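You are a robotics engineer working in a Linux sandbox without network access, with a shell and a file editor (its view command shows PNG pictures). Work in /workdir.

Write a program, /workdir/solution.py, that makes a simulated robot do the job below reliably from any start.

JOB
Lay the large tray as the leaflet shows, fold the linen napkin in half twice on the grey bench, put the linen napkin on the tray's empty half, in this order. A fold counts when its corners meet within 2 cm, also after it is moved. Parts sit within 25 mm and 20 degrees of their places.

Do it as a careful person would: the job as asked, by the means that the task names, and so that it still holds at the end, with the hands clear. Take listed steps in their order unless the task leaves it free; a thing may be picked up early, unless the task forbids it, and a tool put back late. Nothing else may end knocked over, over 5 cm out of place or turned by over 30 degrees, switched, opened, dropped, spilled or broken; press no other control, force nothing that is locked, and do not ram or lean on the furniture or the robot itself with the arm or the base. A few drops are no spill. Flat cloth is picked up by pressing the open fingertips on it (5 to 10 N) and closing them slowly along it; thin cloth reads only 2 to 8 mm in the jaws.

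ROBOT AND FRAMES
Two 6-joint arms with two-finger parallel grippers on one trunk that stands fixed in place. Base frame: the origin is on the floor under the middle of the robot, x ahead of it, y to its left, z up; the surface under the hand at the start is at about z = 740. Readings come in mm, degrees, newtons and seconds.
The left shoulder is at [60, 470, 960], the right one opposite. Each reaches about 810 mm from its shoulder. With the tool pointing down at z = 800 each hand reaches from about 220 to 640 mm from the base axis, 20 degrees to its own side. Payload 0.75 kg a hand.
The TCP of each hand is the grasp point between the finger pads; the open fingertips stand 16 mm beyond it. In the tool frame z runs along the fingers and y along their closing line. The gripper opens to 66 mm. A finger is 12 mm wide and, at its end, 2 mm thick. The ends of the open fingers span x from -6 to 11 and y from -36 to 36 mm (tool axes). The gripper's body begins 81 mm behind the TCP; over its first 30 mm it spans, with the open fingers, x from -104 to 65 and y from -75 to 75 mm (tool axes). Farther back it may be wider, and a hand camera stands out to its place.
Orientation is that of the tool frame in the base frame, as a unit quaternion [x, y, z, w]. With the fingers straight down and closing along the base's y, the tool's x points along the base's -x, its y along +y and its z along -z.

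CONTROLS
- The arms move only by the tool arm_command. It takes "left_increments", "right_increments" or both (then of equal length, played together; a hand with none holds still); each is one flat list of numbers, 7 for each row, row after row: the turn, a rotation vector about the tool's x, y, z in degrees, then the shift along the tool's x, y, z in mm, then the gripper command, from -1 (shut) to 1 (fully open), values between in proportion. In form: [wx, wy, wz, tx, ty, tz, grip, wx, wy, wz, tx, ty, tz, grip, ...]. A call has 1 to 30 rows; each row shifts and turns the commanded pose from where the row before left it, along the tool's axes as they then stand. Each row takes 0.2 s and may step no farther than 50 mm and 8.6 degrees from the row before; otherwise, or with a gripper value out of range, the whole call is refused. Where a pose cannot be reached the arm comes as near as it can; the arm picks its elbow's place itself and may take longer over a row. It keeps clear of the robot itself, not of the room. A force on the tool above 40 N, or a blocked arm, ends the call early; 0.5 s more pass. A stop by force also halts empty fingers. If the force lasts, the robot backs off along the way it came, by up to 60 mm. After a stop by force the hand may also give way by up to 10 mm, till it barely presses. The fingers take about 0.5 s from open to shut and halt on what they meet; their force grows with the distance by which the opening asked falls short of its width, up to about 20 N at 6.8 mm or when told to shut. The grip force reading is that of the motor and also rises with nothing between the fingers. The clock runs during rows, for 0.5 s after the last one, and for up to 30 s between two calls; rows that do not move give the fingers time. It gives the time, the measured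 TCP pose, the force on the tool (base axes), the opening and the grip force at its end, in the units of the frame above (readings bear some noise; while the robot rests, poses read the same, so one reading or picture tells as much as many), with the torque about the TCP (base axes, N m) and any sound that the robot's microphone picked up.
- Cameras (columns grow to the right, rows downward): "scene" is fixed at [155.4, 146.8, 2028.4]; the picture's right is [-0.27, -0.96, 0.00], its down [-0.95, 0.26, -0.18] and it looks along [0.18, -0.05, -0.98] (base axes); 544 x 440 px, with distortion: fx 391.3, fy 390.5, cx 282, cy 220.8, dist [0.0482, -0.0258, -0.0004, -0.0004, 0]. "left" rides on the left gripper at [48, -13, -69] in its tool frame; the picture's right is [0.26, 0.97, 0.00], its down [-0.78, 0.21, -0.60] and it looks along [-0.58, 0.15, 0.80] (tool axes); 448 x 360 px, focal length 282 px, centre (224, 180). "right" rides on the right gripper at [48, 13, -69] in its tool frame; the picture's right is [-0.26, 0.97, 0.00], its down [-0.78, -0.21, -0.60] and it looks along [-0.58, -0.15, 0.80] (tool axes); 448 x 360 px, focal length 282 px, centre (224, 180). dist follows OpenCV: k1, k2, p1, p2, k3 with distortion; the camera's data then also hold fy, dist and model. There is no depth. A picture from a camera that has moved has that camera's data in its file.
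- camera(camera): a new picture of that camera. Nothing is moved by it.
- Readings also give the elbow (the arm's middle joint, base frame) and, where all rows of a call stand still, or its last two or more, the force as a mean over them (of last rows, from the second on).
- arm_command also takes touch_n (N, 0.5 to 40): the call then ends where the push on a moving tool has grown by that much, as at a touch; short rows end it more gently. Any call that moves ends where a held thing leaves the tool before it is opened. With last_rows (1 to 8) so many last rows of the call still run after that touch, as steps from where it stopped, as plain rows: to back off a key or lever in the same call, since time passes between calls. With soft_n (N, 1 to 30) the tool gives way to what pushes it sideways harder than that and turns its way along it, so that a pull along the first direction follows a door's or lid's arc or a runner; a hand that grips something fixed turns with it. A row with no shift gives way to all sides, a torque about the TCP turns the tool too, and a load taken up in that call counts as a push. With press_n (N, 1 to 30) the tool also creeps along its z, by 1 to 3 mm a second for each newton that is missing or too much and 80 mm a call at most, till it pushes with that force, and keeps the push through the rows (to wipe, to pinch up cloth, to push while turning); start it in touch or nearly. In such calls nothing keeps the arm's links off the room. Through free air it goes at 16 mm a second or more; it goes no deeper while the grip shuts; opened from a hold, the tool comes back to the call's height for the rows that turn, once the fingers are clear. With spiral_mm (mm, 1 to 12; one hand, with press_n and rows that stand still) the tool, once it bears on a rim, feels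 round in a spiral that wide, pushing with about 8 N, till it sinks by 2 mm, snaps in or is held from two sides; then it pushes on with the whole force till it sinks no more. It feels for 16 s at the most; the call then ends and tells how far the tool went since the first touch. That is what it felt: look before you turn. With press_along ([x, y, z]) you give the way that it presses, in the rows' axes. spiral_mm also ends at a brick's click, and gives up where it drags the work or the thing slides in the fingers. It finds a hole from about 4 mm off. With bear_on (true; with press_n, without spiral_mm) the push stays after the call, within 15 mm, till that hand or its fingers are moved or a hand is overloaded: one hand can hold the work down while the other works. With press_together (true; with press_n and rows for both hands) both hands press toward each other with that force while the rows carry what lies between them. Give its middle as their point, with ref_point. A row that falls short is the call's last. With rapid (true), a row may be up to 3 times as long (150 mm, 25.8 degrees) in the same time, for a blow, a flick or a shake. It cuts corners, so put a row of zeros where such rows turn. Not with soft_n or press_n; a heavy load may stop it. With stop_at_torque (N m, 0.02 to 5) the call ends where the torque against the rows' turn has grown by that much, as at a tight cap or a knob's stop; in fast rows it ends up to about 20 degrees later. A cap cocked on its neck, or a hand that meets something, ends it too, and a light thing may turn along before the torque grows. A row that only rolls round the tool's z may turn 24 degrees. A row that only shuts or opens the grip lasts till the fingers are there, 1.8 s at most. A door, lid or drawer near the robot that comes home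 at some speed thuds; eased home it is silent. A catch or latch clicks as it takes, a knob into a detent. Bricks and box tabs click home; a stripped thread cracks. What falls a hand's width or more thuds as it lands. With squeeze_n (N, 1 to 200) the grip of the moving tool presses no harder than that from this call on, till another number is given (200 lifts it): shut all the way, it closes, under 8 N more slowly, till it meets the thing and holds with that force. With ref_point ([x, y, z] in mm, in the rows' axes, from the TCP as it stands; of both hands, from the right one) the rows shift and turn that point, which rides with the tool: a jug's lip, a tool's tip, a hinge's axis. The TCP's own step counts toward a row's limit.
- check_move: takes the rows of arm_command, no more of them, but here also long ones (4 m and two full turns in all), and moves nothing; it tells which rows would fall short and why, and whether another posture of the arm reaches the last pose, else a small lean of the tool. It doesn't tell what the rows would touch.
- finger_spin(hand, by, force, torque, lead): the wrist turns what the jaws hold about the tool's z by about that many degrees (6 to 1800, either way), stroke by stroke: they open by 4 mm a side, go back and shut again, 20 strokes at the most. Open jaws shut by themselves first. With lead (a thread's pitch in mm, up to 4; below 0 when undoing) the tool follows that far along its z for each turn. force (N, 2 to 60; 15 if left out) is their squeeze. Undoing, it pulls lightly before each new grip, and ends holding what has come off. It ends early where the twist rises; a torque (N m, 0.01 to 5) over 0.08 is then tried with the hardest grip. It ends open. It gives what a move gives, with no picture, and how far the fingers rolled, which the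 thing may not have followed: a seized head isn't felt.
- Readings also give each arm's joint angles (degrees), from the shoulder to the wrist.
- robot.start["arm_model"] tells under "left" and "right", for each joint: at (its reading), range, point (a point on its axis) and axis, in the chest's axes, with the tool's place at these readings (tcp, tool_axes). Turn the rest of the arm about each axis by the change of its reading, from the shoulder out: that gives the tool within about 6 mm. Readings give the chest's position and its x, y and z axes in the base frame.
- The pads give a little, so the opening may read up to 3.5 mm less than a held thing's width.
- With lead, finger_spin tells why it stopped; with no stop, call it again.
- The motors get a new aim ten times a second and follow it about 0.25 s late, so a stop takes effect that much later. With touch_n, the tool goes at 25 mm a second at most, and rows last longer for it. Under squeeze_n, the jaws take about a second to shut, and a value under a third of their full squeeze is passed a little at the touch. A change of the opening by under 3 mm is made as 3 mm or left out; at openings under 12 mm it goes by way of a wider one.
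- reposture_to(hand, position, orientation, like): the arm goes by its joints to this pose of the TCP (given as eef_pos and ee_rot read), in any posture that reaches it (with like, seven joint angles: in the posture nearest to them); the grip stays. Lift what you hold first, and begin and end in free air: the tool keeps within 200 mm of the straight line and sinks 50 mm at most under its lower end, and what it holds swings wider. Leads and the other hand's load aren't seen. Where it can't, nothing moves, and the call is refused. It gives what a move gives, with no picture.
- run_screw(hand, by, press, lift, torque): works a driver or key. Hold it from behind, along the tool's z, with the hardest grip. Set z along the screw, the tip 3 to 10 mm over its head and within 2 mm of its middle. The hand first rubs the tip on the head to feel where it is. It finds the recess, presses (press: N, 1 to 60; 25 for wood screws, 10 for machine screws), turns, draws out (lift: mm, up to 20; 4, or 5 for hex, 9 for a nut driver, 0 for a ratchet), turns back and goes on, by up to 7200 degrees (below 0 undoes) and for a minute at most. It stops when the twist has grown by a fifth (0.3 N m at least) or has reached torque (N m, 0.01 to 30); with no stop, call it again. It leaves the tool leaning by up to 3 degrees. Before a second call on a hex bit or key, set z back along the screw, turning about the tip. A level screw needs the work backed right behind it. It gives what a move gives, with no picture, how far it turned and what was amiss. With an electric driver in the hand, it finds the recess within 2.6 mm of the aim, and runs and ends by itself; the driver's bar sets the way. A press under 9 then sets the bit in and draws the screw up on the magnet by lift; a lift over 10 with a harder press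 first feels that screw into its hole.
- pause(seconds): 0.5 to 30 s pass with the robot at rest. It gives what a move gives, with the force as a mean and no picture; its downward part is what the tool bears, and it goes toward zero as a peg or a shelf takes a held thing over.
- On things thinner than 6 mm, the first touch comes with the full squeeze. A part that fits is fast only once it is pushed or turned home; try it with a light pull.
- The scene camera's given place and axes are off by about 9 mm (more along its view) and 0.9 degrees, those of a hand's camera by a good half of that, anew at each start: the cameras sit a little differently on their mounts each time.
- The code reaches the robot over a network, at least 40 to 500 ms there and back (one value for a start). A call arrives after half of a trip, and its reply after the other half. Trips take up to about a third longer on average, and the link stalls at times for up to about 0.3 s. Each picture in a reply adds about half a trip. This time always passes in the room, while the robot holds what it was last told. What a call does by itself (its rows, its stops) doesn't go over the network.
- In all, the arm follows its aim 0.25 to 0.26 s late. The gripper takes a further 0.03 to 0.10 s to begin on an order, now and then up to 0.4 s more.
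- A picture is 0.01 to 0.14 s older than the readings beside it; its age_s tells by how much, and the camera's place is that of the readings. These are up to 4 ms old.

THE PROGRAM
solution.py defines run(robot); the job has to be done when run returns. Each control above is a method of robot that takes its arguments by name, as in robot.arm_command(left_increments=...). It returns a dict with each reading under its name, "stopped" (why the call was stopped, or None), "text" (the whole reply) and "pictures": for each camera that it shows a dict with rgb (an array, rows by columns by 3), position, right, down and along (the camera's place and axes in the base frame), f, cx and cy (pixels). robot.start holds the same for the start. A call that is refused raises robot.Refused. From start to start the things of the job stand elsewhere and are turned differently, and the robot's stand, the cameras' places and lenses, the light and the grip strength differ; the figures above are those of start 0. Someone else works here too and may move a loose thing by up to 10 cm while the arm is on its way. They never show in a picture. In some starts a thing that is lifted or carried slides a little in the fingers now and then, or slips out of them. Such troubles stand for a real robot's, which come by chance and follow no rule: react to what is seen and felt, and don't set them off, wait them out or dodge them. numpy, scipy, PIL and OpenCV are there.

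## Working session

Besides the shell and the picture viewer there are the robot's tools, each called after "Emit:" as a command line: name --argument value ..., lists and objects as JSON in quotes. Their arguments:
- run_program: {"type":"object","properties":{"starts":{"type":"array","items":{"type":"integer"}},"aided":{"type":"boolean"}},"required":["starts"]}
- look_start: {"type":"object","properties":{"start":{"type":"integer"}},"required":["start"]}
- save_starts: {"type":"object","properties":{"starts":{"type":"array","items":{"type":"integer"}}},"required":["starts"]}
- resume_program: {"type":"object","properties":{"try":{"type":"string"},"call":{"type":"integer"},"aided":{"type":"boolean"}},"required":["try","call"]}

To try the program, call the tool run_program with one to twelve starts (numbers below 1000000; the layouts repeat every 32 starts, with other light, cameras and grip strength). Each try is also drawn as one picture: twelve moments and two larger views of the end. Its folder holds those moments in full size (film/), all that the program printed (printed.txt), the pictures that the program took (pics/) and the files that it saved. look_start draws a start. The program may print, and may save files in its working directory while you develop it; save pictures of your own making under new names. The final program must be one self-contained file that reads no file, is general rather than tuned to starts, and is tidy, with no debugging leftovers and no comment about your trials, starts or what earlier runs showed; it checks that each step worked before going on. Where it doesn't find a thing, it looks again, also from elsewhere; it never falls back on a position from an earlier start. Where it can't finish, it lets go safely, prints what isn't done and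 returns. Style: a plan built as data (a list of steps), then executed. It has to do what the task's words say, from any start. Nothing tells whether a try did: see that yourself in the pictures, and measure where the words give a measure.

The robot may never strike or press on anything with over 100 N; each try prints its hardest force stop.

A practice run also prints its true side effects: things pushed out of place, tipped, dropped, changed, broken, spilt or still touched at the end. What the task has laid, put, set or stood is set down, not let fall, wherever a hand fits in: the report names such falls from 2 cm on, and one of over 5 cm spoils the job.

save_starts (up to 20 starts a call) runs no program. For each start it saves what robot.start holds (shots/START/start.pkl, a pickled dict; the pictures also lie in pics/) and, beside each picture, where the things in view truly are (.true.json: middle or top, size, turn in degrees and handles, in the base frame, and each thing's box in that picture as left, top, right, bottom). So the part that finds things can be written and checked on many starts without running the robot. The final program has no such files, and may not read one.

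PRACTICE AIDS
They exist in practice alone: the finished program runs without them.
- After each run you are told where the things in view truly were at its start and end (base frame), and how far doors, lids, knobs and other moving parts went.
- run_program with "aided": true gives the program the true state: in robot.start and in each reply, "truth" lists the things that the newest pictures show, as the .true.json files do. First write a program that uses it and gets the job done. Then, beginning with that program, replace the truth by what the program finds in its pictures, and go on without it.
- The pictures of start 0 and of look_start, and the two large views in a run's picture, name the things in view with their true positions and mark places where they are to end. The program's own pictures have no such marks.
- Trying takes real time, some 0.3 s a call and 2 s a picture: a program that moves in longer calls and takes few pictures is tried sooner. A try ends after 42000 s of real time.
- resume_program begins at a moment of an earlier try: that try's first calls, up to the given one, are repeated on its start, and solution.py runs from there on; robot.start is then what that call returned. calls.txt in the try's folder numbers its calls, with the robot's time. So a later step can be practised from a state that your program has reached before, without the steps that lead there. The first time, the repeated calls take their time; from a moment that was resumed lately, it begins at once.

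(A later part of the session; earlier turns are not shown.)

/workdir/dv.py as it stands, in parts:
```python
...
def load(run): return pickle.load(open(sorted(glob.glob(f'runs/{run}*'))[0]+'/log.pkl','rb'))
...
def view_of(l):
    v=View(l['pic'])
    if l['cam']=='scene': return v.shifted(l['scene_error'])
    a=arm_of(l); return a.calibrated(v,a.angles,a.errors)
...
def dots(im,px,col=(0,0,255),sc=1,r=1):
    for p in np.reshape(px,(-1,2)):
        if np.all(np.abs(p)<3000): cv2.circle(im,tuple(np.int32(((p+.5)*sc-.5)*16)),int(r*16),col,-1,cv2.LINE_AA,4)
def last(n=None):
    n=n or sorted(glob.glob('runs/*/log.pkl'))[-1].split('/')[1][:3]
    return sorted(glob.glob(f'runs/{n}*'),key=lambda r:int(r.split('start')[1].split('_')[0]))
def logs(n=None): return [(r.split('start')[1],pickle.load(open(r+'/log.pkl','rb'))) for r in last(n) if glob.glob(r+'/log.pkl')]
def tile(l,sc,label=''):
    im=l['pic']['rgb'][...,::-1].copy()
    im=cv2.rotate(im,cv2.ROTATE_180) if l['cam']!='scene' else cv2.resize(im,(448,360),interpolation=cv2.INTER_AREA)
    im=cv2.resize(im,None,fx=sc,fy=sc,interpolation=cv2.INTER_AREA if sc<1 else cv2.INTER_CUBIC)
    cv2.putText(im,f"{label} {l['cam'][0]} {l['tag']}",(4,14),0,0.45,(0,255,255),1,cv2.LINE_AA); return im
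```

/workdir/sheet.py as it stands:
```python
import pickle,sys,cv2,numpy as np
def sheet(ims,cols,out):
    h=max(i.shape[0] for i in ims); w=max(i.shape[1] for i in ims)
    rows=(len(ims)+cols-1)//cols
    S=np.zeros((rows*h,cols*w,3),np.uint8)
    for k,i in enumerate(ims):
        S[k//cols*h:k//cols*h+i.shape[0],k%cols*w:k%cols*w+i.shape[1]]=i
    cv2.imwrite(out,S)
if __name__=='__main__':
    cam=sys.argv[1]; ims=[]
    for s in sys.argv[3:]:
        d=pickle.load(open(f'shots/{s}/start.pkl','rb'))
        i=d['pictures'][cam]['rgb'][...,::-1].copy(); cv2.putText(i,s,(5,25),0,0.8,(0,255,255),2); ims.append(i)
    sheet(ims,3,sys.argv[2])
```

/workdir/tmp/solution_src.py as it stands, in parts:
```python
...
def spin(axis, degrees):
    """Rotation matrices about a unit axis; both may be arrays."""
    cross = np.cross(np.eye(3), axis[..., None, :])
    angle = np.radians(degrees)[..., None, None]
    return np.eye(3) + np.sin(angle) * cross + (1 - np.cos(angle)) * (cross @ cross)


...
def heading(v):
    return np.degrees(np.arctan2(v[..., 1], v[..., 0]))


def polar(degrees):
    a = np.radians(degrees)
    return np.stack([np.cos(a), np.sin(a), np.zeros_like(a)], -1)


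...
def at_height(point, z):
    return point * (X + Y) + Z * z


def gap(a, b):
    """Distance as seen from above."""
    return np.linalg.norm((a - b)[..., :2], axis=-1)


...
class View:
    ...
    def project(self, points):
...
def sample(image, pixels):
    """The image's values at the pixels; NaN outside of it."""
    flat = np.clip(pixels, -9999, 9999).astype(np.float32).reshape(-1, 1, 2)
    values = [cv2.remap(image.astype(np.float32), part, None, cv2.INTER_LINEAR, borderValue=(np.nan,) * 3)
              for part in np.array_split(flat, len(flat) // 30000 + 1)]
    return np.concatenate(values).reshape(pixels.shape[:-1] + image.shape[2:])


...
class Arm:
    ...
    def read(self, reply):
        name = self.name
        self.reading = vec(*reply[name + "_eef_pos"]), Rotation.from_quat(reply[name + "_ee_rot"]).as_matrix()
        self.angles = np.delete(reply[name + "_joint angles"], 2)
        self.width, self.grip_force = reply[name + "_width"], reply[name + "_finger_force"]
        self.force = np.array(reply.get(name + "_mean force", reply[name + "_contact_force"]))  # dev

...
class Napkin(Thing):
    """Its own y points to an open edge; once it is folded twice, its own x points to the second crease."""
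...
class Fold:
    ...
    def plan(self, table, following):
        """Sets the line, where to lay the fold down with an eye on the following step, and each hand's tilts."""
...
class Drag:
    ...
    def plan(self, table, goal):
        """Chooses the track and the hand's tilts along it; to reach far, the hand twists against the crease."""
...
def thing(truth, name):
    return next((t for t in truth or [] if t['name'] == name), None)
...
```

```bash
cd /workdir && cat vw.py; grep -n "^pic" runs/041_start261/notes.txt | tail -30
```

```text
# vw.py run|- starts|- cols scale sel...   sel: index, a:b, tag or tag/cam-letter
from dv import *
run,starts,cols,sc,*sel=sys.argv[1:]; ims=[]
for s,L in logs(None if run=='-' else run):
    if starts!='-' and s not in starts.split(','): continue
    idx=[]
    for q in sel or [':']:
        if ':' in q: a,b=q.split(':'); idx+=list(range(len(L)))[int(a) if a else None:int(b) if b else None]
        elif q.lstrip('-').isdigit(): idx.append(int(q)%len(L))
        else:
            t,c=(q.split('/')+[''])[:2]; idx+=[i for i,l in enumerate(L) if l['tag'].startswith(t) and l['cam'].startswith(c)]
    ims+=[tile(L[i],float(sc),f'{s}:{i}') for i in sorted(set(idx))]
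sheet(ims,int(cols),'tmp/a.png')
203:pic 59 left hover napkin None
205:pic 60 right hover napkin None
211:pic 61 left pinch None
212:pic 62 right pinch None
216:pic 63 left hang None
217:pic 64 right hang None
221:pic 65 right laid None
223:pic 66 right locate napkin None
229:pic 67 right locate napkin None
235:pic 68 left hover napkin None
237:pic 69 right hover napkin None
243:pic 70 left pinch None
244:pic 71 right pinch None
248:pic 72 left hang None
249:pic 73 right hang None
251:pic 74 right laid None
253:pic 75 right locate napkin None
261:pic 76 left tips None
264:pic 77 right locate tray None
267:pic 78 right locate napkin None
276:pic 79 right hover napkin None
278:pic 80 right locate napkin None
287:pic 81 right hover napkin None
292:pic 82 right pinch None
295:pic 83 right drawn None
297:pic 84 right locate napkin None
308:pic 85 right tips None
311:pic 86 right locate sugar sachet None
314:pic 87 right locate tray None
323:pic 88 scene final None
```

```bash
cd /workdir && python3 vw.py 041 261 3 1.2 67 70 71 72 73 74 75 76 85
```

```text
(no output)
```

View /workdir/tmp/a.png

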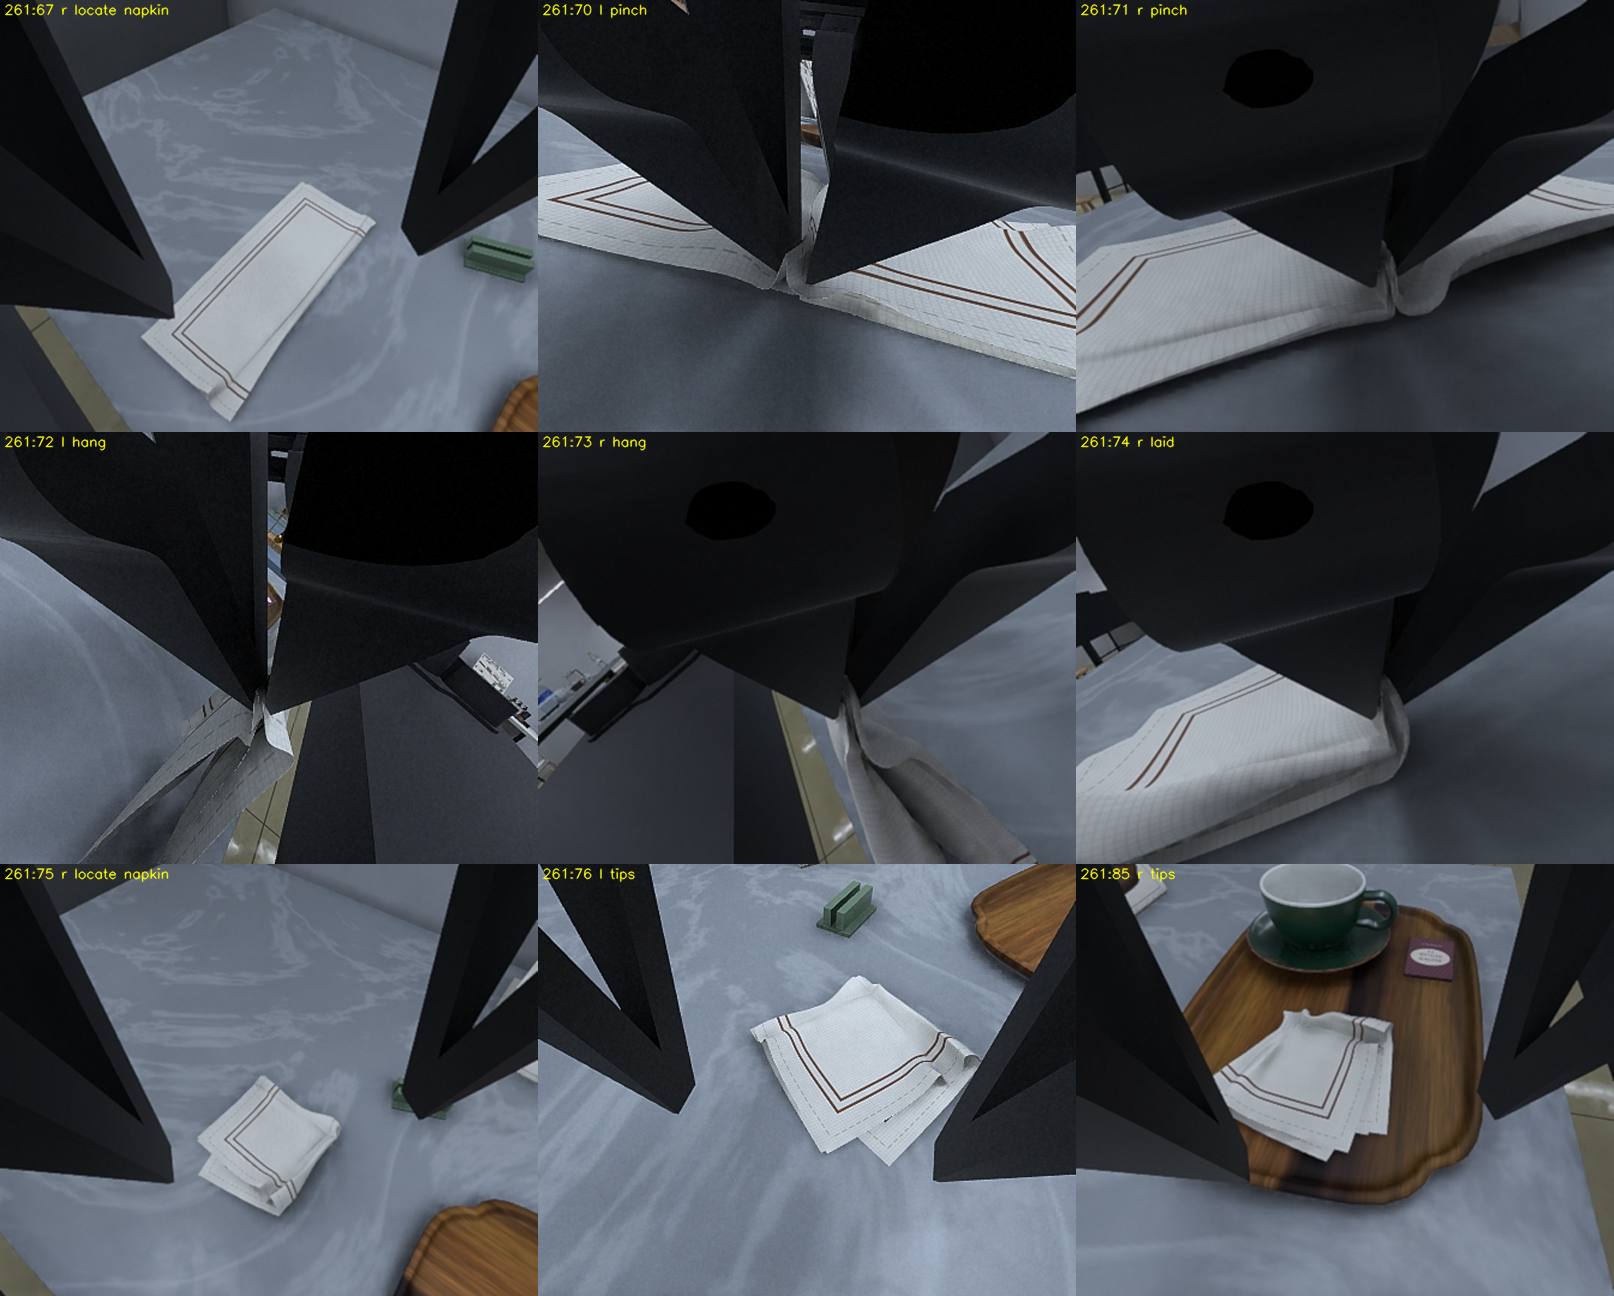

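```bash
cd /workdir && grep -n -E "^pic|RESULT|REL" runs/041_start264/notes.txt | tail -42 | cut -c1-150 | grep -v -E "hover" ; python3 vw.py 041 264,258,266 3 1.2 tips "locate napkin/r" >/dev/null; python3 - <<'E'
from dv import *
ims=[]
for s,L in logs('041'):
    if s not in ('264','258','266'): continue
    t=[i for i,l in enumerate(L) if l['tag']=='tips']
    ims+=[tile(L[i],1.2,f'{s}:{i}') for i in (t[0]-1,t[0],t[-1])]
sheet(ims,3,'tmp/a.png')
E
```

```text
172:REL up 1.6 2.1 None
173:pic 48 left hang None
174:pic 49 right hang None
177:REL laid 1.6 2.1 None
178:pic 50 right laid None
180:pic 51 right locate napkin None
185:RESULT fold the napkin in half 329.0 [2.0, 5.0, 5.0, 2.0]
186:pic 52 right locate napkin None
200:REL pinch l level 0.1 -0.2 shift 0.8 2.6 z 2.9 F 18 w 2.1 None
201:REL pinch r level 0.1 -0.9 shift 1.3 4.4 z 4.7 F 20 w 2.1 None
202:pic 55 left pinch None
203:pic 56 right pinch None
205:REL eased 2.1 2.1
206:REL up 2.1 2.1 None
207:pic 57 left hang None
208:pic 58 right hang None
209:REL laid 2.1 2.1 None
210:pic 59 right laid None
212:pic 60 right locate napkin None
217:RESULT fold the napkin in half again 389.9 23
220:pic 61 left tips None
221:RESULT tips 3.6 true 23
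222:RESULT make the napkin's corners meet 398.8 23
223:pic 62 right locate tray None
226:pic 63 right locate napkin None
239:REL pinch r level -2.4 -2.1 shift 1.3 -18.3 z 3.1 F 3 w 2.1 None
240:pic 65 right pinch None
242:REL drawn 2.1 None
243:pic 66 right drawn None
245:pic 67 right locate napkin None
250:RESULT carry [-14.4 -11.8   0. ] -5.44
251:RESULT put the napkin on the tray's empty half 444.8 17
254:pic 68 right tips None
255:RESULT tips 5.66 true 17
256:RESULT make the napkin's corners meet on the tray 448.9 17
257:pic 69 right locate sugar sachet None
260:pic 70 right locate tray None
268:RESULT see that the tray is still laid 457.2 
269:pic 71 scene final None
```

View /workdir/tmp/a.png

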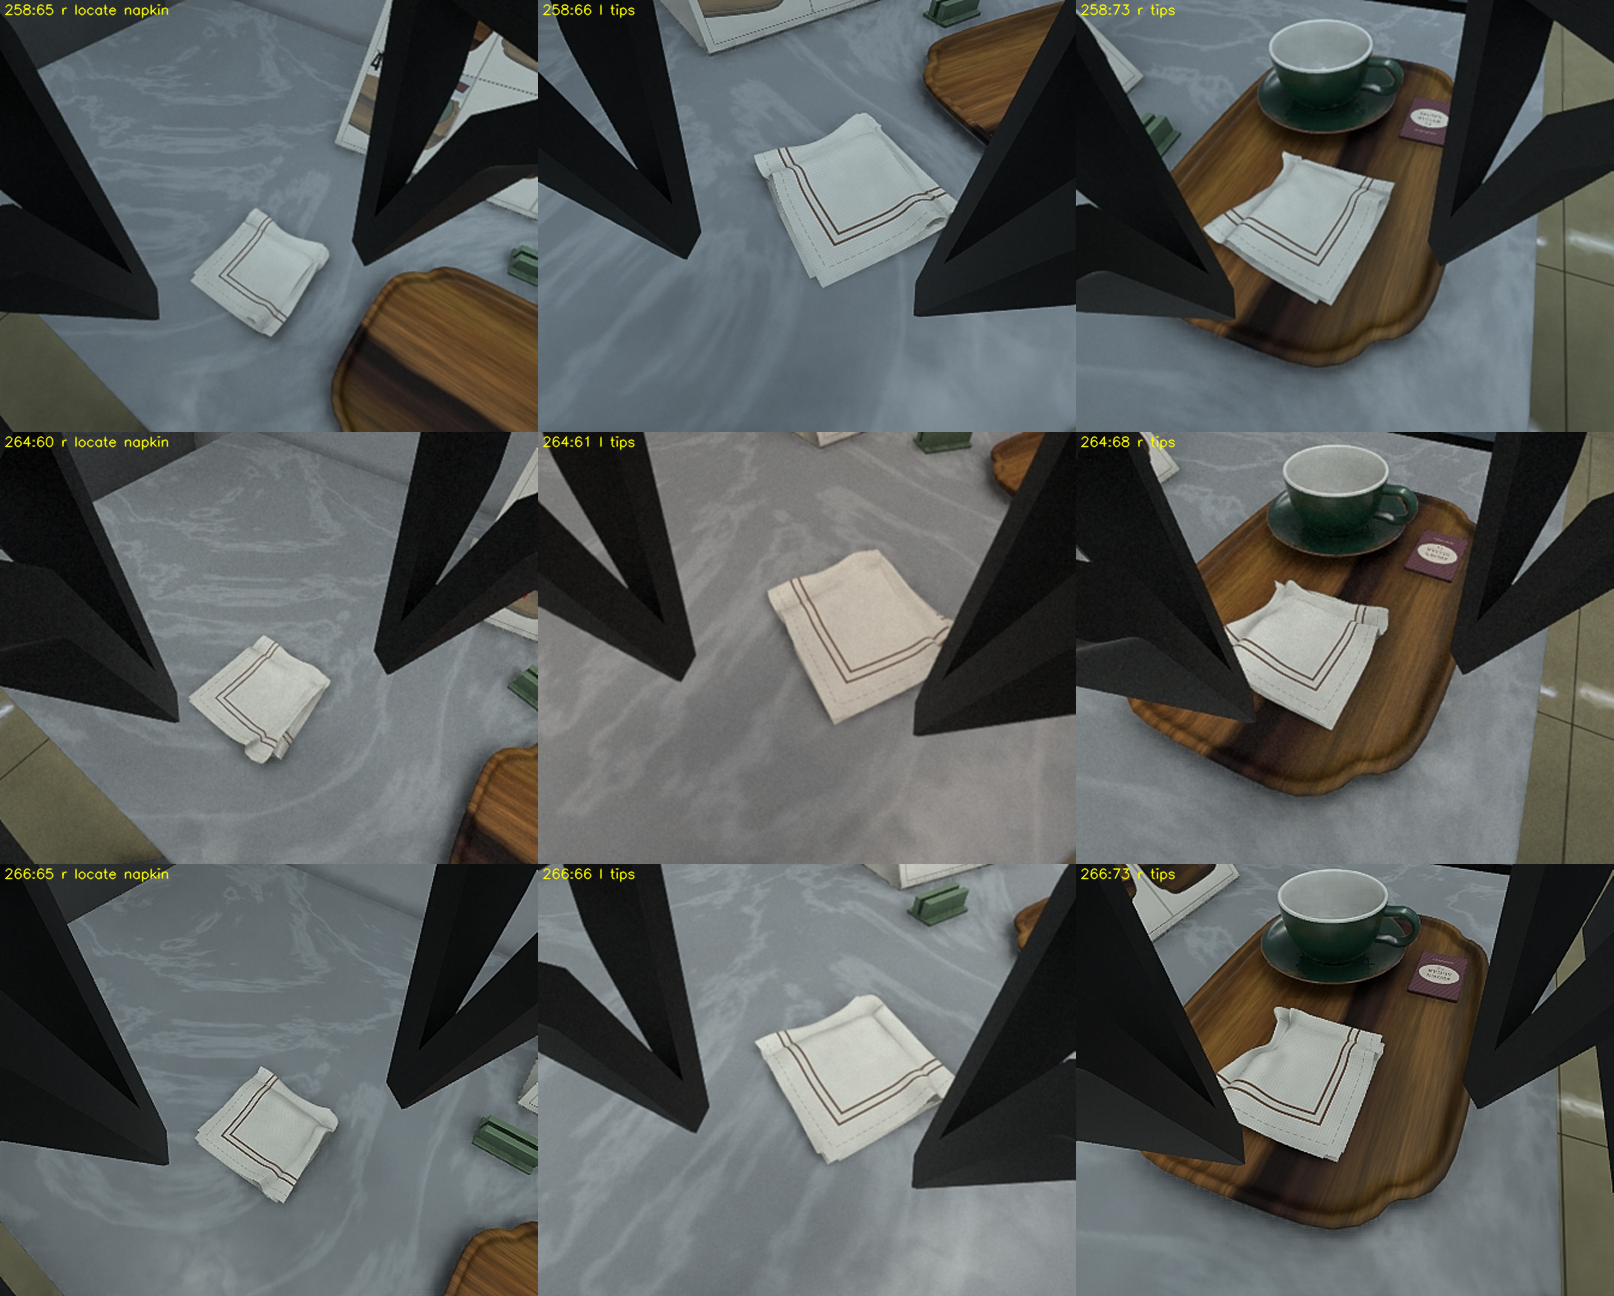

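```bash
cd /workdir && cat > t58.py <<'E'
# per F2: widths at pinch/eased/up/laid and layer offsets
from dv import *
import re
def own(l):
    t=thing(l['truth'],'linen napkin'); return None if not t else A(t['own_corners'])[:,:2]
def nums(s): return [float(x) for x in re.findall(r'-?\d+\.?\d*',s)]
def rows(run):
  for r in last(run):
    s=r.split('start')[1]
    if not glob.glob(r+'/log.pkl'): continue
    L=pickle.load(open(r+'/log.pkl','rb')); N=open(r+'/notes.txt').read().split('\n')
    laid=[i for i,l in enumerate(L) if l['tag']=='laid']
    pos={int(l.split()[1]):k for k,l in enumerate(N) if l.startswith('pic ')}
    if len(laid)<2: continue
    for f,i in enumerate(laid[:2]):
        before=N[:pos[i]]; plan=nums([l for l in before if l.startswith('plan fold')][-1])
        mid,ang,end,eang=A(plan[:2]),plan[3],A(plan[4:6]),plan[7]
        p=max(k for k in range(i) if L[k]['tag']=='pinch'); cp=next(own(L[k]) for k in (p,p-1) if own(L[k]) is not None)
        j=next((k for k in range(i+1,len(L)) if L[k]['tag'].startswith('locate nap') and own(L[k]) is not None),None)
        if j is None: break
        c=own(L[j])
        n0,n1=polar(ang-90)[:2],polar(eang-90)[:2]; way=np.sign((end-c.mean(0))@n1); ahead=n1*way; left=polar(eang)[:2]
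        top=((cp-mid)@n0*way<0); B=np.c_[-ahead,left]
        if f==0:
            upper=top; w1=way; lr=(cp-mid)@polar(ang)[:2]>0
            d=[(c[top&m].mean(0)-c[~top&m].mean(0))@B for m in (lr,~lr)]
        else:
            pts=A([c[m].mean(0)@B for m in (~top&upper,~top&~upper,top&~upper,top&upper)]); pts-=pts[3]
            pin=[l for l in before if l.startswith('REL pinch')][-2:]; w=[nums(l.split(' w ')[1])[0] for l in pin]
            g=lambda k:(nums([l for l in before if l.startswith('REL '+k)][-1]) if any(l.startswith('REL '+k) for l in before) else [0,0])
            tips=[l for l in N[pos[i]:] if l.startswith('RESULT tips')]
            yield dict(s=s,run=run,w1=w1,f1=d,pts=pts,w=w,eased=g('eased'),up=g('up'),spread=np.linalg.norm(c[:,None]-c,axis=2).max(),seen=(nums(tips[0]) or [0])[0] if tips else -1,ang=ang,eang=eang,half=plan[-1],var=next(l for l in N if l.startswith('VARIANT'))[8:],zs=[nums(l)[4] for l in pin],lv=[nums(l)[1] for l in pin])
if __name__=='__main__':
  for run in sys.argv[1:]:
    for r in rows(run):
        print(r['s'],f"w{r['w1']:+.0f} F1 {r['f1'][0][0]:3.0f} {r['f1'][1][0]:3.0f} | w {r['w']} {r['eased']} {r['up']} z{r['zs']} | bo,bi,ti rel to:",' '.join(f"[{a:3.0f},{b:3.0f}]" for a,b in r['pts'][:3]),f"= {r['spread']:.0f} seen {r['seen']:.0f}",r['var'] if r['var']!='{}' else '')
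E
python3 t58.py 039 040 041 | cut -c1-170
```

```text
192 w-1 F1  -3  -4 | w [1.8, 3.1] [0, 0] [1.8, 2.1] z[2.6, 2.2] | bo,bi,ti rel to: [  4,  3] [ 15, -3] [ -1,  3] = 17 seen 16 {'opening': 60}
193 w-1 F1  -9  -7 | w [3.6, 4.3] [0, 0] [1.8, 2.2] z[1.9, 2.2] | bo,bi,ti rel to: [-12, 23] [ 10, 15] [  1,  9] = 26 seen 26 {'opening': 60}
194 w+1 F1  -2  -4 | w [2.0, 2.0] [0, 0] [2.0, 2.0] z[1.9, 2.9] | bo,bi,ti rel to: [ -5,  4] [ -5,  3] [  7,  1] = 12 seen 4 {'opening': 60}
195 w+1 F1   9   6 | w [2.0, 2.2] [0, 0] [2.0, 2.2] z[2.2, 2.4] | bo,bi,ti rel to: [ -4,  4] [ -2,-10] [  1, -5] = 14 seen 13 {'opening': 60}
196 w-1 F1  -5  -7 | w [1.9, 4.6] [0, 0] [1.9, 2.2] z[1.9, 2.7] | bo,bi,ti rel to: [  2,  7] [ 15,  0] [  0,  7] = 17 seen 18 {'opening': 60}
197 w+1 F1   7  -2 | w [2.0, 2.0] [0, 0] [1.7, 2.0] z[3.2, 2.6] | bo,bi,ti rel to: [ -2, -1] [ -5, -8] [ -0,  2] = 11 seen 4 {'opening': 56}
199 w-1 F1  -2  -2 | w [4.9, 4.2] [0, 0] [1.9, 2.1] z[2.2, 2.4] | bo,bi,ti rel to: [-13, -1] [  4,-19] [  4,  5] = 24 seen 4 {'opening': 60}
201 w+1 F1  -7  -8 | w [4.2, 3.0] [0, 0] [1.7, 2.1] z[2.5, 1.7] | bo,bi,ti rel to: [  0, -3] [ -5,-42] [ 21, -8] = 43 seen 17 {'opening': 60}
202 w-1 F1   2   0 | w [2.0, 2.2] [0, 0] [2.0, 2.2] z[2.0, 2.4] | bo,bi,ti rel to: [  0, -2] [  2, -6] [  4, -5] = 6 seen 10 {'opening': 56}
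203 w+1 F1  -2 -11 | w [1.8, 2.2] [0, 0] [1.8, 2.2] z[2.5, 2.4] | bo,bi,ti rel to: [  0, 13] [  6, 11] [ -6, 15] = 16 seen 16 {'opening': 56}
206 w-1 F1  -3  -0 | w [3.5, 2.1] [0, 0] [1.8, 2.1] z[2.2, 2.2] | bo,bi,ti rel to: [-12,  9] [  8, -5] [ -9,  8] = 24 seen 26 {'opening': 56}
207 w+1 F1   7  -5 | w [3.1, 2.2] [0, 0] [1.6, 1.9] z[2.0, 2.7] | bo,bi,ti rel to: [  8,  1] [ 17,-46] [ 16, -9] = 49 seen 16 {'opening': 56}
224 w-1 F1   1 -11 | w [1.9, 1.9] [1.9, 1.9] [1.9, 1.9] z[2.1, 3.5] | bo,bi,ti rel to: [ -4,-12] [  0, -9] [  7,  0] = 16 seen 4 
225 w-1 F1  -8  -7 | w [2.0, 2.2] [2.0, 2.2] [2.0, 2.0] z[1.9, 2.4] | bo,bi,ti rel to: [ -9, 15] [  9,  6] [ -4, 11] = 20 seen 23 
226 w+1 F1  -2  -4 | w [2.0, 2.0] [2.0, 2.0] [2.0, 2.0] z[2.0, 2.8] | bo,bi,ti rel to: [ -5,  5] [ -6,  3] [  8,  0] = 14 seen 6 
227 w+1 F1  -1  -0 | w [1.9, 2.2] [1.9, 1.9] [1.9, 1.9] z[2.1, 1.6] | bo,bi,ti rel to: [-16, 16] [ -2,  1] [  3,  1] = 25 seen 28 
228 w-1 F1  -3  -1 | w [5.4, 6.2] [1.9, 2.2] [1.9, 2.2] z[2.0, 3.2] | bo,bi,ti rel to: [ -3,  4] [  5, -8] [ -2,  5] = 15 seen 17 
229 w+1 F1   4   6 | w [1.9, 1.9] [1.9, 1.9] [1.9, 1.9] z[2.6, 2.1] | bo,bi,ti rel to: [ -7,  2] [-12, -3] [  8, -6] = 20 seen 12 
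231 w-1 F1   0   0 | w [2.1, 2.1] [2.1, 2.1] [1.9, 2.1] z[2.2, 2.0] | bo,bi,ti rel to: [-20, 18] [-10,  3] [  3, -1] = 31 seen 32 
233 w+1 F1  18   7 | w [2.0, 5.2] [2.0, 2.2] [1.8, 2.2] z[2.0, 2.9] | bo,bi,ti rel to: [ -3,  6] [ 25,-31] [ -3, -8] = 46 seen 9 
235 w+1 F1   2   1 | w [2.2, 2.2] [2.0, 2.2] [2.0, 2.2] z[2.5, 2.1] | bo,bi,ti rel to: [  3,  0] [  3, -8] [  1,  2] = 10 seen 4 
237 w-1 F1  -5  -4 | w [2.0, 2.0] [2.0, 2.0] [2.0, 2.0] z[2.8, 2.7] | bo,bi,ti rel to: [  4,  2] [ 12, -1] [  4,  3] = 12 seen 12 
238 w-1 F1  -2  -2 | w [1.9, 2.2] [1.9, 2.2] [1.9, 2.2] z[3.0, 2.0] | bo,bi,ti rel to: [  1, -8] [  9,-21] [  1,  2] = 25 seen 28 
239 w+1 F1  12  -1 | w [1.9, 1.9] [1.9, 1.9] [1.9, 1.9] z[2.0, 2.5] | bo,bi,ti rel to: [ -7,  6] [  9,-18] [  4, -1] = 29 seen 30 
256 w+1 F1  -6  -3 | w [1.9, 5.4] [1.9, 2.2] [1.9, 2.2] z[2.5, 2.4] | bo,bi,ti rel to: [  1,  0] [  2, -5] [  0,  7] = 12 seen 8 
257 w+1 F1  -2  -4 | w [2.0, 2.2] [2.0, 2.2] [2.0, 2.0] z[1.3, 3.3] | bo,bi,ti rel to: [ -5,  7] [  5, -4] [  6,  6] = 15 seen 7 
258 w+1 F1   6  -2 | w [1.9, 2.1] [1.9, 2.1] [1.9, 2.1] z[2.2, 2.7] | bo,bi,ti rel to: [ -7,  5] [ -2,-10] [  3,  1] = 16 seen 13 
259 w+1 F1   4   7 | w [1.9, 2.2] [1.9, 1.9] [1.9, 1.9] z[2.2, 1.7] | bo,bi,ti rel to: [ -1,  1] [  4,-11] [  8, -9] = 14 seen 17 
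260 w-1 F1   4   2 | w [2.0, 2.2] [2.0, 2.1] [2.0, 2.1] z[2.6, 2.3] | bo,bi,ti rel to: [  0,  7] [  2, -1] [ -2, -2] = 9 seen 6 
261 w+1 F1   9  -2 | w [4.0, 2.1] [1.8, 2.1] [1.8, 2.1] z[2.7, 2.6] | bo,bi,ti rel to: [ -2,  3] [ 17,-26] [ 28,-27] = 42 seen 6 
262 w-1 F1   0  -8 | w [2.0, 2.2] [1.9, 2.1] [2.0, 2.1] z[2.5, 2.3] | bo,bi,ti rel to: [ -2,  4] [  4,  3] [  1,  2] = 6 seen 4 
263 w-1 F1 -11  -9 | w [1.9, 2.2] [1.9, 1.9] [1.9, 2.2] z[2.0, 2.6] | bo,bi,ti rel to: [ -7,  8] [  3, 10] [ -1, 12] = 12 seen 12 
264 w+1 F1   1   1 | w [2.1, 2.1] [2.1, 2.1] [2.1, 2.1] z[2.9, 4.7] | bo,bi,ti rel to: [ -1,-16] [  3,-22] [  2, -1] = 22 seen 4 
265 w+1 F1   7  -1 | w [1.9, 2.1] [1.9, 2.1] [1.9, 2.1] z[2.1, 2.8] | bo,bi,ti rel to: [  0,  8] [ -4,  2] [  1,  2] = 8 seen 5 
266 w+1 F1   7   0 | w [1.9, 2.1] [1.9, 2.0] [1.9, 2.0] z[2.2, 2.4] | bo,bi,ti rel to: [ -1,  1] [  1, -7] [ -9,  4] = 15 seen 12 
267 w+1 F1   4   1 | w [6.5, 2.3] [1.9, 2.3] [1.9, 2.3] z[2.4, 1.7] | bo,bi,ti rel to: [ -1,  0] [ -2, -9] [  0,  3] = 12 seen 6 
```

```bash
cd /workdir && cat exp.py; cat dv.py; cat res2.py; head -5 runs/041_start261/calls.txt; wc -l runs/041_start261/calls.txt; ls runs/041_start261; ls runs | sed 's/_.*//' | uniq | tail -12 | tr '\n' ' '; nproc
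```

```text
_make_plan = make_plan
def make_plan(table):
    plan = _make_plan(table)
    return plan[:2] + plan[5:8]
def PROBE(fold, rig):
    w = [a.width for a in rig.arms]
    if fold.widest < 100: snap(rig, 'raised', 'left')
    rig.jaws(rig.arms, 0, rest=3, squeeze_n=3); w += [a.width for a in rig.arms]
    rig.jaws(rig.arms, 0, rest=1, squeeze_n=200); w += [a.width for a in rig.arms]
    note('REL probe', w)
import glob,sys,time
src=''.join(open(f).read() for f in sorted(glob.glob('src/*.py')))
src=src.replace('__CAL__','{}').replace('__STATE__','None')
exec(compile(src,'solution_src','exec'))
open('tmp/solution_src.py','w').write(src)
from sheet import sheet
def load(run): return pickle.load(open(sorted(glob.glob(f'runs/{run}*'))[0]+'/log.pkl','rb'))
def arm_of(l,name=None):
    a=Arm.__new__(Arm); a.__dict__.update(l['arms'][name or l['cam']]); return a
def view_of(l):
    v=View(l['pic'])
    if l['cam']=='scene': return v.shifted(l['scene_error'])
    a=arm_of(l); return a.calibrated(v,a.angles,a.errors)
def canvas(v,sc=1):
    return cv2.resize(v.rgb[...,::-1].astype(np.uint8),None,fx=sc,fy=sc,interpolation=cv2.INTER_CUBIC)
def dots(im,px,col=(0,0,255),sc=1,r=1):
    for p in np.reshape(px,(-1,2)):
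        if np.all(np.abs(p)<3000): cv2.circle(im,tuple(np.int32(((p+.5)*sc-.5)*16)),int(r*16),col,-1,cv2.LINE_AA,4)
def last(n=None):
    n=n or sorted(glob.glob('runs/*/log.pkl'))[-1].split('/')[1][:3]
    return sorted(glob.glob(f'runs/{n}*'),key=lambda r:int(r.split('start')[1].split('_')[0]))
def logs(n=None): return [(r.split('start')[1],pickle.load(open(r+'/log.pkl','rb'))) for r in last(n) if glob.glob(r+'/log.pkl')]
def tile(l,sc,label=''):
    im=l['pic']['rgb'][...,::-1].copy()
    im=cv2.rotate(im,cv2.ROTATE_180) if l['cam']!='scene' else cv2.resize(im,(448,360),interpolation=cv2.INTER_AREA)
    im=cv2.resize(im,None,fx=sc,fy=sc,interpolation=cv2.INTER_AREA if sc<1 else cv2.INTER_CUBIC)
    cv2.putText(im,f"{label} {l['cam'][0]} {l['tag']}",(4,14),0,0.45,(0,255,255),1,cv2.LINE_AA); return im
import sys,re
from dv import last
for r in last(sys.argv[1]):
    N=open(r+'/notes.txt').read().split('\n'); out=[]
    for l in N:
        if l.startswith('RESULT fold the napkin in half again'): out.append('F2 '+l.split()[-1])
        elif l.startswith('RESULT fold'): out.append('F1 '+l[l.find('['):].replace('.0','').replace(' ',''))
        elif l.startswith('RESULT tips'): w=l.split(); out.append(f"t{w[2].split('.')[0]}/{w[4]}")
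        elif l.startswith('RESULT carry'): out.append('carry'+re.sub(r'\s+',' ',l[12:]))
        elif l.startswith('TROUBLE'): out.append(l)
        elif l.startswith('STOP'): out.append('STOP')
        elif l.startswith('REL pinch') and l.split(' w ')[1].startswith('0.'): out.append('miss')
    print(r.split('start')[1],*out)
1 3.5 s arm_command
2 3.6 s camera
3 5.0 s camera
4 8.8 s arm_command
5 8.9 s camera
258 runs/041_start261/calls.txt
calls.pkl
calls.txt
film
film.png
log.pkl
notes.txt
pics
printed.txt
solution.py
030 031 032 033 034 035 036 037 038 039 040 041 2
```

```bash
cd /workdir && cat > t59.py <<'E'
# dataset of all 'tips' views with napkin state
from dv import *
import re
def nums(s): return [float(x) for x in re.findall(r'-?\d+\.?\d*',s)]
D=[]
for run in ('035','036','037','038','039','040','041'):
  for r in last(run):
    s=r.split('start')[1]
    if not glob.glob(r+'/log.pkl'): continue
    L=pickle.load(open(r+'/log.pkl','rb')); N=open(r+'/notes.txt').read().split('\n')
    pos={int(l.split()[1]):k for k,l in enumerate(N) if l.startswith('pic ')}
    n=0
    for i,l in enumerate(L):
        if l['tag']!='tips': continue
        t=thing(l['truth'],'linen napkin')
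        if not t: continue
        before=N[:pos[i]]; c=A(nums([x for x in before if x.startswith('corners')][-1].split(']] ')[0])[:8]).reshape(4,2)
        z=nums([x for x in before if x.startswith('see napkin')][-1])[3]
        j=max(k for k in range(i) if L[k]['tag'].startswith('locate nap'))
        D.append(dict(s=s,run=run,i=i,n=n,l=l,loc=L[j],corners=np.c_[c,np.full(4,z+2.5)],z=z,own=A(t['own_corners']))); n+=1
pickle.dump(D,open('tmp/tips.pkl','wb')); print(len(D))
E
python3 t59.py; cat > t60.py <<'E'
from dv import *
D=pickle.load(open('tmp/tips.pkl','rb'))
def napkin_of(d):
    n=Napkin(); n.folds=2; n.corners=d['corners']; n.size=(124,124); n.centre=at_height(n.corners.mean(0),d['z']); n.yaw=heading(n.corners[3]-n.corners[1])+45; return n
if __name__=='__main__':
  out=[]
  for d in D:
    n=napkin_of(d); t=n.tips(view_of(d['l'])); true=pdist(d['own'][:,:2]).max(); seen=-1 if t is None else gap(*t)
    out.append((true,seen))
    if abs(true-seen)>6 and max(true,seen)>17: print(d['s'],d['i'],d['n'],f"z{d['z']:.0f} true {true:.0f} seen {seen:.0f}", ((d['own']-n.corners[1])@spin(Z,n.yaw))[:,:2].round().astype(int).tolist())
  o=A(out); print(len(o),'none',(o[:,1]<0).sum())
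E
python3 t60.py
```

```text
184
0 35 0 z740 true 142 seen 4 [[-1, -1], [11, -89], [79, 35], [86, 31]]
0 46 1 z748 true 179 seen -1 [[-36, -97], [-8, -181], [2, -1], [8, -7]]
0 48 2 z748 true 179 seen -1 [[-36, -98], [-5, -181], [-2, -1], [5, -7]]
0 50 3 z748 true 179 seen -1 [[-38, -96], [-12, -180], [1, -1], [8, -7]]
0 52 4 z748 true 179 seen -1 [[-38, -96], [-11, -180], [1, -1], [8, -7]]
0 54 5 z748 true 179 seen -1 [[-37, -96], [-9, -180], [1, -1], [8, -7]]
1 42 3 z740 true 7 seen 25 [[8, -3], [3, -9], [8, -4], [6, -7]]
2 51 4 z748 true 16 seen 23 [[-5, -10], [-1, -4], [0, -9], [-7, -19]]
3 36 1 z740 true 11 seen 19 [[7, -10], [12, -16], [12, -11], [3, -16]]
5 42 1 z748 true 24 seen -1 [[17, 4], [5, -17], [8, -3], [10, -10]]
11 51 3 z748 true 19 seen 6 [[4, 3], [3, -16], [1, -8], [4, -3]]
12 36 1 z740 true 19 seen -1 [[9, -15], [4, -23], [11, -5], [8, -16]]
12 39 2 z740 true 11 seen 27 [[8, -11], [8, -15], [13, -5], [14, -12]]
12 62 7 z748 true 19 seen 10 [[10, -1], [14, -14], [10, 5], [16, -7]]
43 34 0 z740 true 47 seen -1 [[32, -4], [27, -26], [5, -42], [8, -33]]
43 36 1 z740 true 47 seen 26 [[30, 26], [23, 5], [-2, -8], [3, 1]]
43 55 6 z748 true 11 seen 19 [[0, -10], [9, -11], [-2, -12], [-3, -9]]
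43 58 7 z748 true 11 seen 18 [[6, -4], [8, -11], [-1, -12], [1, -7]]
100 69 1 z748 true 20 seen -1 [[-3, -12], [-1, -4], [3, -9], [-1, -24]]
104 59 0 z740 true 24 seen -1 [[10, 2], [3, -20], [4, -21], [1, -16]]
104 68 1 z748 true 33 seen -1 [[19, 4], [6, -27], [11, -26], [11, -17]]
134 68 1 z748 true 17 seen 10 [[1, -21], [-3, -10], [0, -4], [8, -11]]
135 64 0 z740 true 62 seen 15 [[4, -4], [34, -58], [17, 0], [16, 1]]
135 71 1 z748 true 61 seen 19 [[7, 0], [42, -49], [21, 8], [11, 1]]
135 74 2 z748 true 59 seen 8 [[13, 3], [39, -50], [16, 4], [16, 3]]
142 68 0 z740 true 36 seen 11 [[4, -2], [9, -10], [-9, -36], [-8, -35]]
142 77 1 z748 true 41 seen 13 [[0, -4], [4, -19], [-7, -44], [-6, -38]]
160 65 0 z740 true 48 seen 24 [[9, 1], [3, -19], [-5, -38], [-10, -43]]
160 68 1 z740 true 39 seen 8 [[9, -5], [6, -11], [-6, -34], [-12, -38]]
160 77 2 z748 true 41 seen 14 [[-2, -5], [3, -25], [-3, -46], [-11, -44]]
162 68 1 z740 true 11 seen 27 [[11, -7], [15, -8], [11, -16], [8, -16]]
164 71 1 z748 true 17 seen 10 [[-2, -13], [0, -6], [9, -3], [5, -20]]
199 35 0 z740 true 24 seen 4 [[5, 0], [3, -24], [21, -7], [8, -5]]
201 33 0 z740 true 43 seen 17 [[17, -1], [17, 2], [-5, -2], [13, -40]]
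201 36 1 z740 true 42 seen 17 [[11, 0], [13, 5], [0, -1], [10, -38]]
207 33 0 z740 true 49 seen 16 [[11, 1], [18, -1], [1, -8], [-2, -45]]
207 36 1 z740 true 44 seen 38 [[11, -4], [18, -3], [5, -5], [-1, -43]]
229 38 0 z740 true 20 seen 12 [[12, 3], [5, 2], [-3, -3], [17, -2]]
233 36 0 z740 true 46 seen 9 [[23, -3], [21, -9], [25, -17], [-1, -42]]
261 76 0 z740 true 42 seen 6 [[-1, 4], [-3, 1], [-28, -29], [-18, -27]]
261 85 1 z748 true 47 seen 26 [[8, 3], [-1, -10], [-16, -36], [-6, -30]]
263 71 2 z748 true 18 seen 9 [[7, -3], [6, -4], [19, -1], [3, -9]]
264 61 0 z740 true 22 seen 4 [[0, -17], [-1, -1], [-3, -2], [-5, -23]]
184 none 28
```

```bash
cd /workdir && cat > t61.py <<'E'
from t60 import *
sel=[tuple(x.split(':')) for x in sys.argv[1:]]
ims=[]
for d in D:
    if (d['s'],str(d['i'])) not in sel: continue
    n=napkin_of(d); v=view_of(d['l']); R=spin(Z,n.yaw)
    u=np.arange(-45,145,.5); w=np.arange(45,-145,-.5)
    pts=n.corners[1]-Z+np.stack([*np.meshgrid(u,w),np.zeros((len(w),len(u)))],-1)@R.T
    im=np.nan_to_num(sample(v.rgb,v.project(pts)))[...,::-1]; im=np.clip(im*230/np.percentile(im,97),0,255).astype(np.uint8).copy()
    px=lambda p:(((p-n.corners[1])@R)[...,:2]*[2,-2]+90)
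    dots(im,px(d['own']),(0,0,255),1,2); t=n.tips(v)
    if t is not None: dots(im,px(t),(0,200,0),1,2)
    cv2.putText(im,f"{d['s']}:{d['i']}",(4,14),0,0.45,(0,255,255),1,cv2.LINE_AA); ims.append(im)
sheet(ims,4,'tmp/a.png')
E
python3 t61.py 135:64 142:68 160:65 160:68 199:35 201:33 207:33 229:38 233:36 261:76 264:61 162:68
```

```text
(no output)
```

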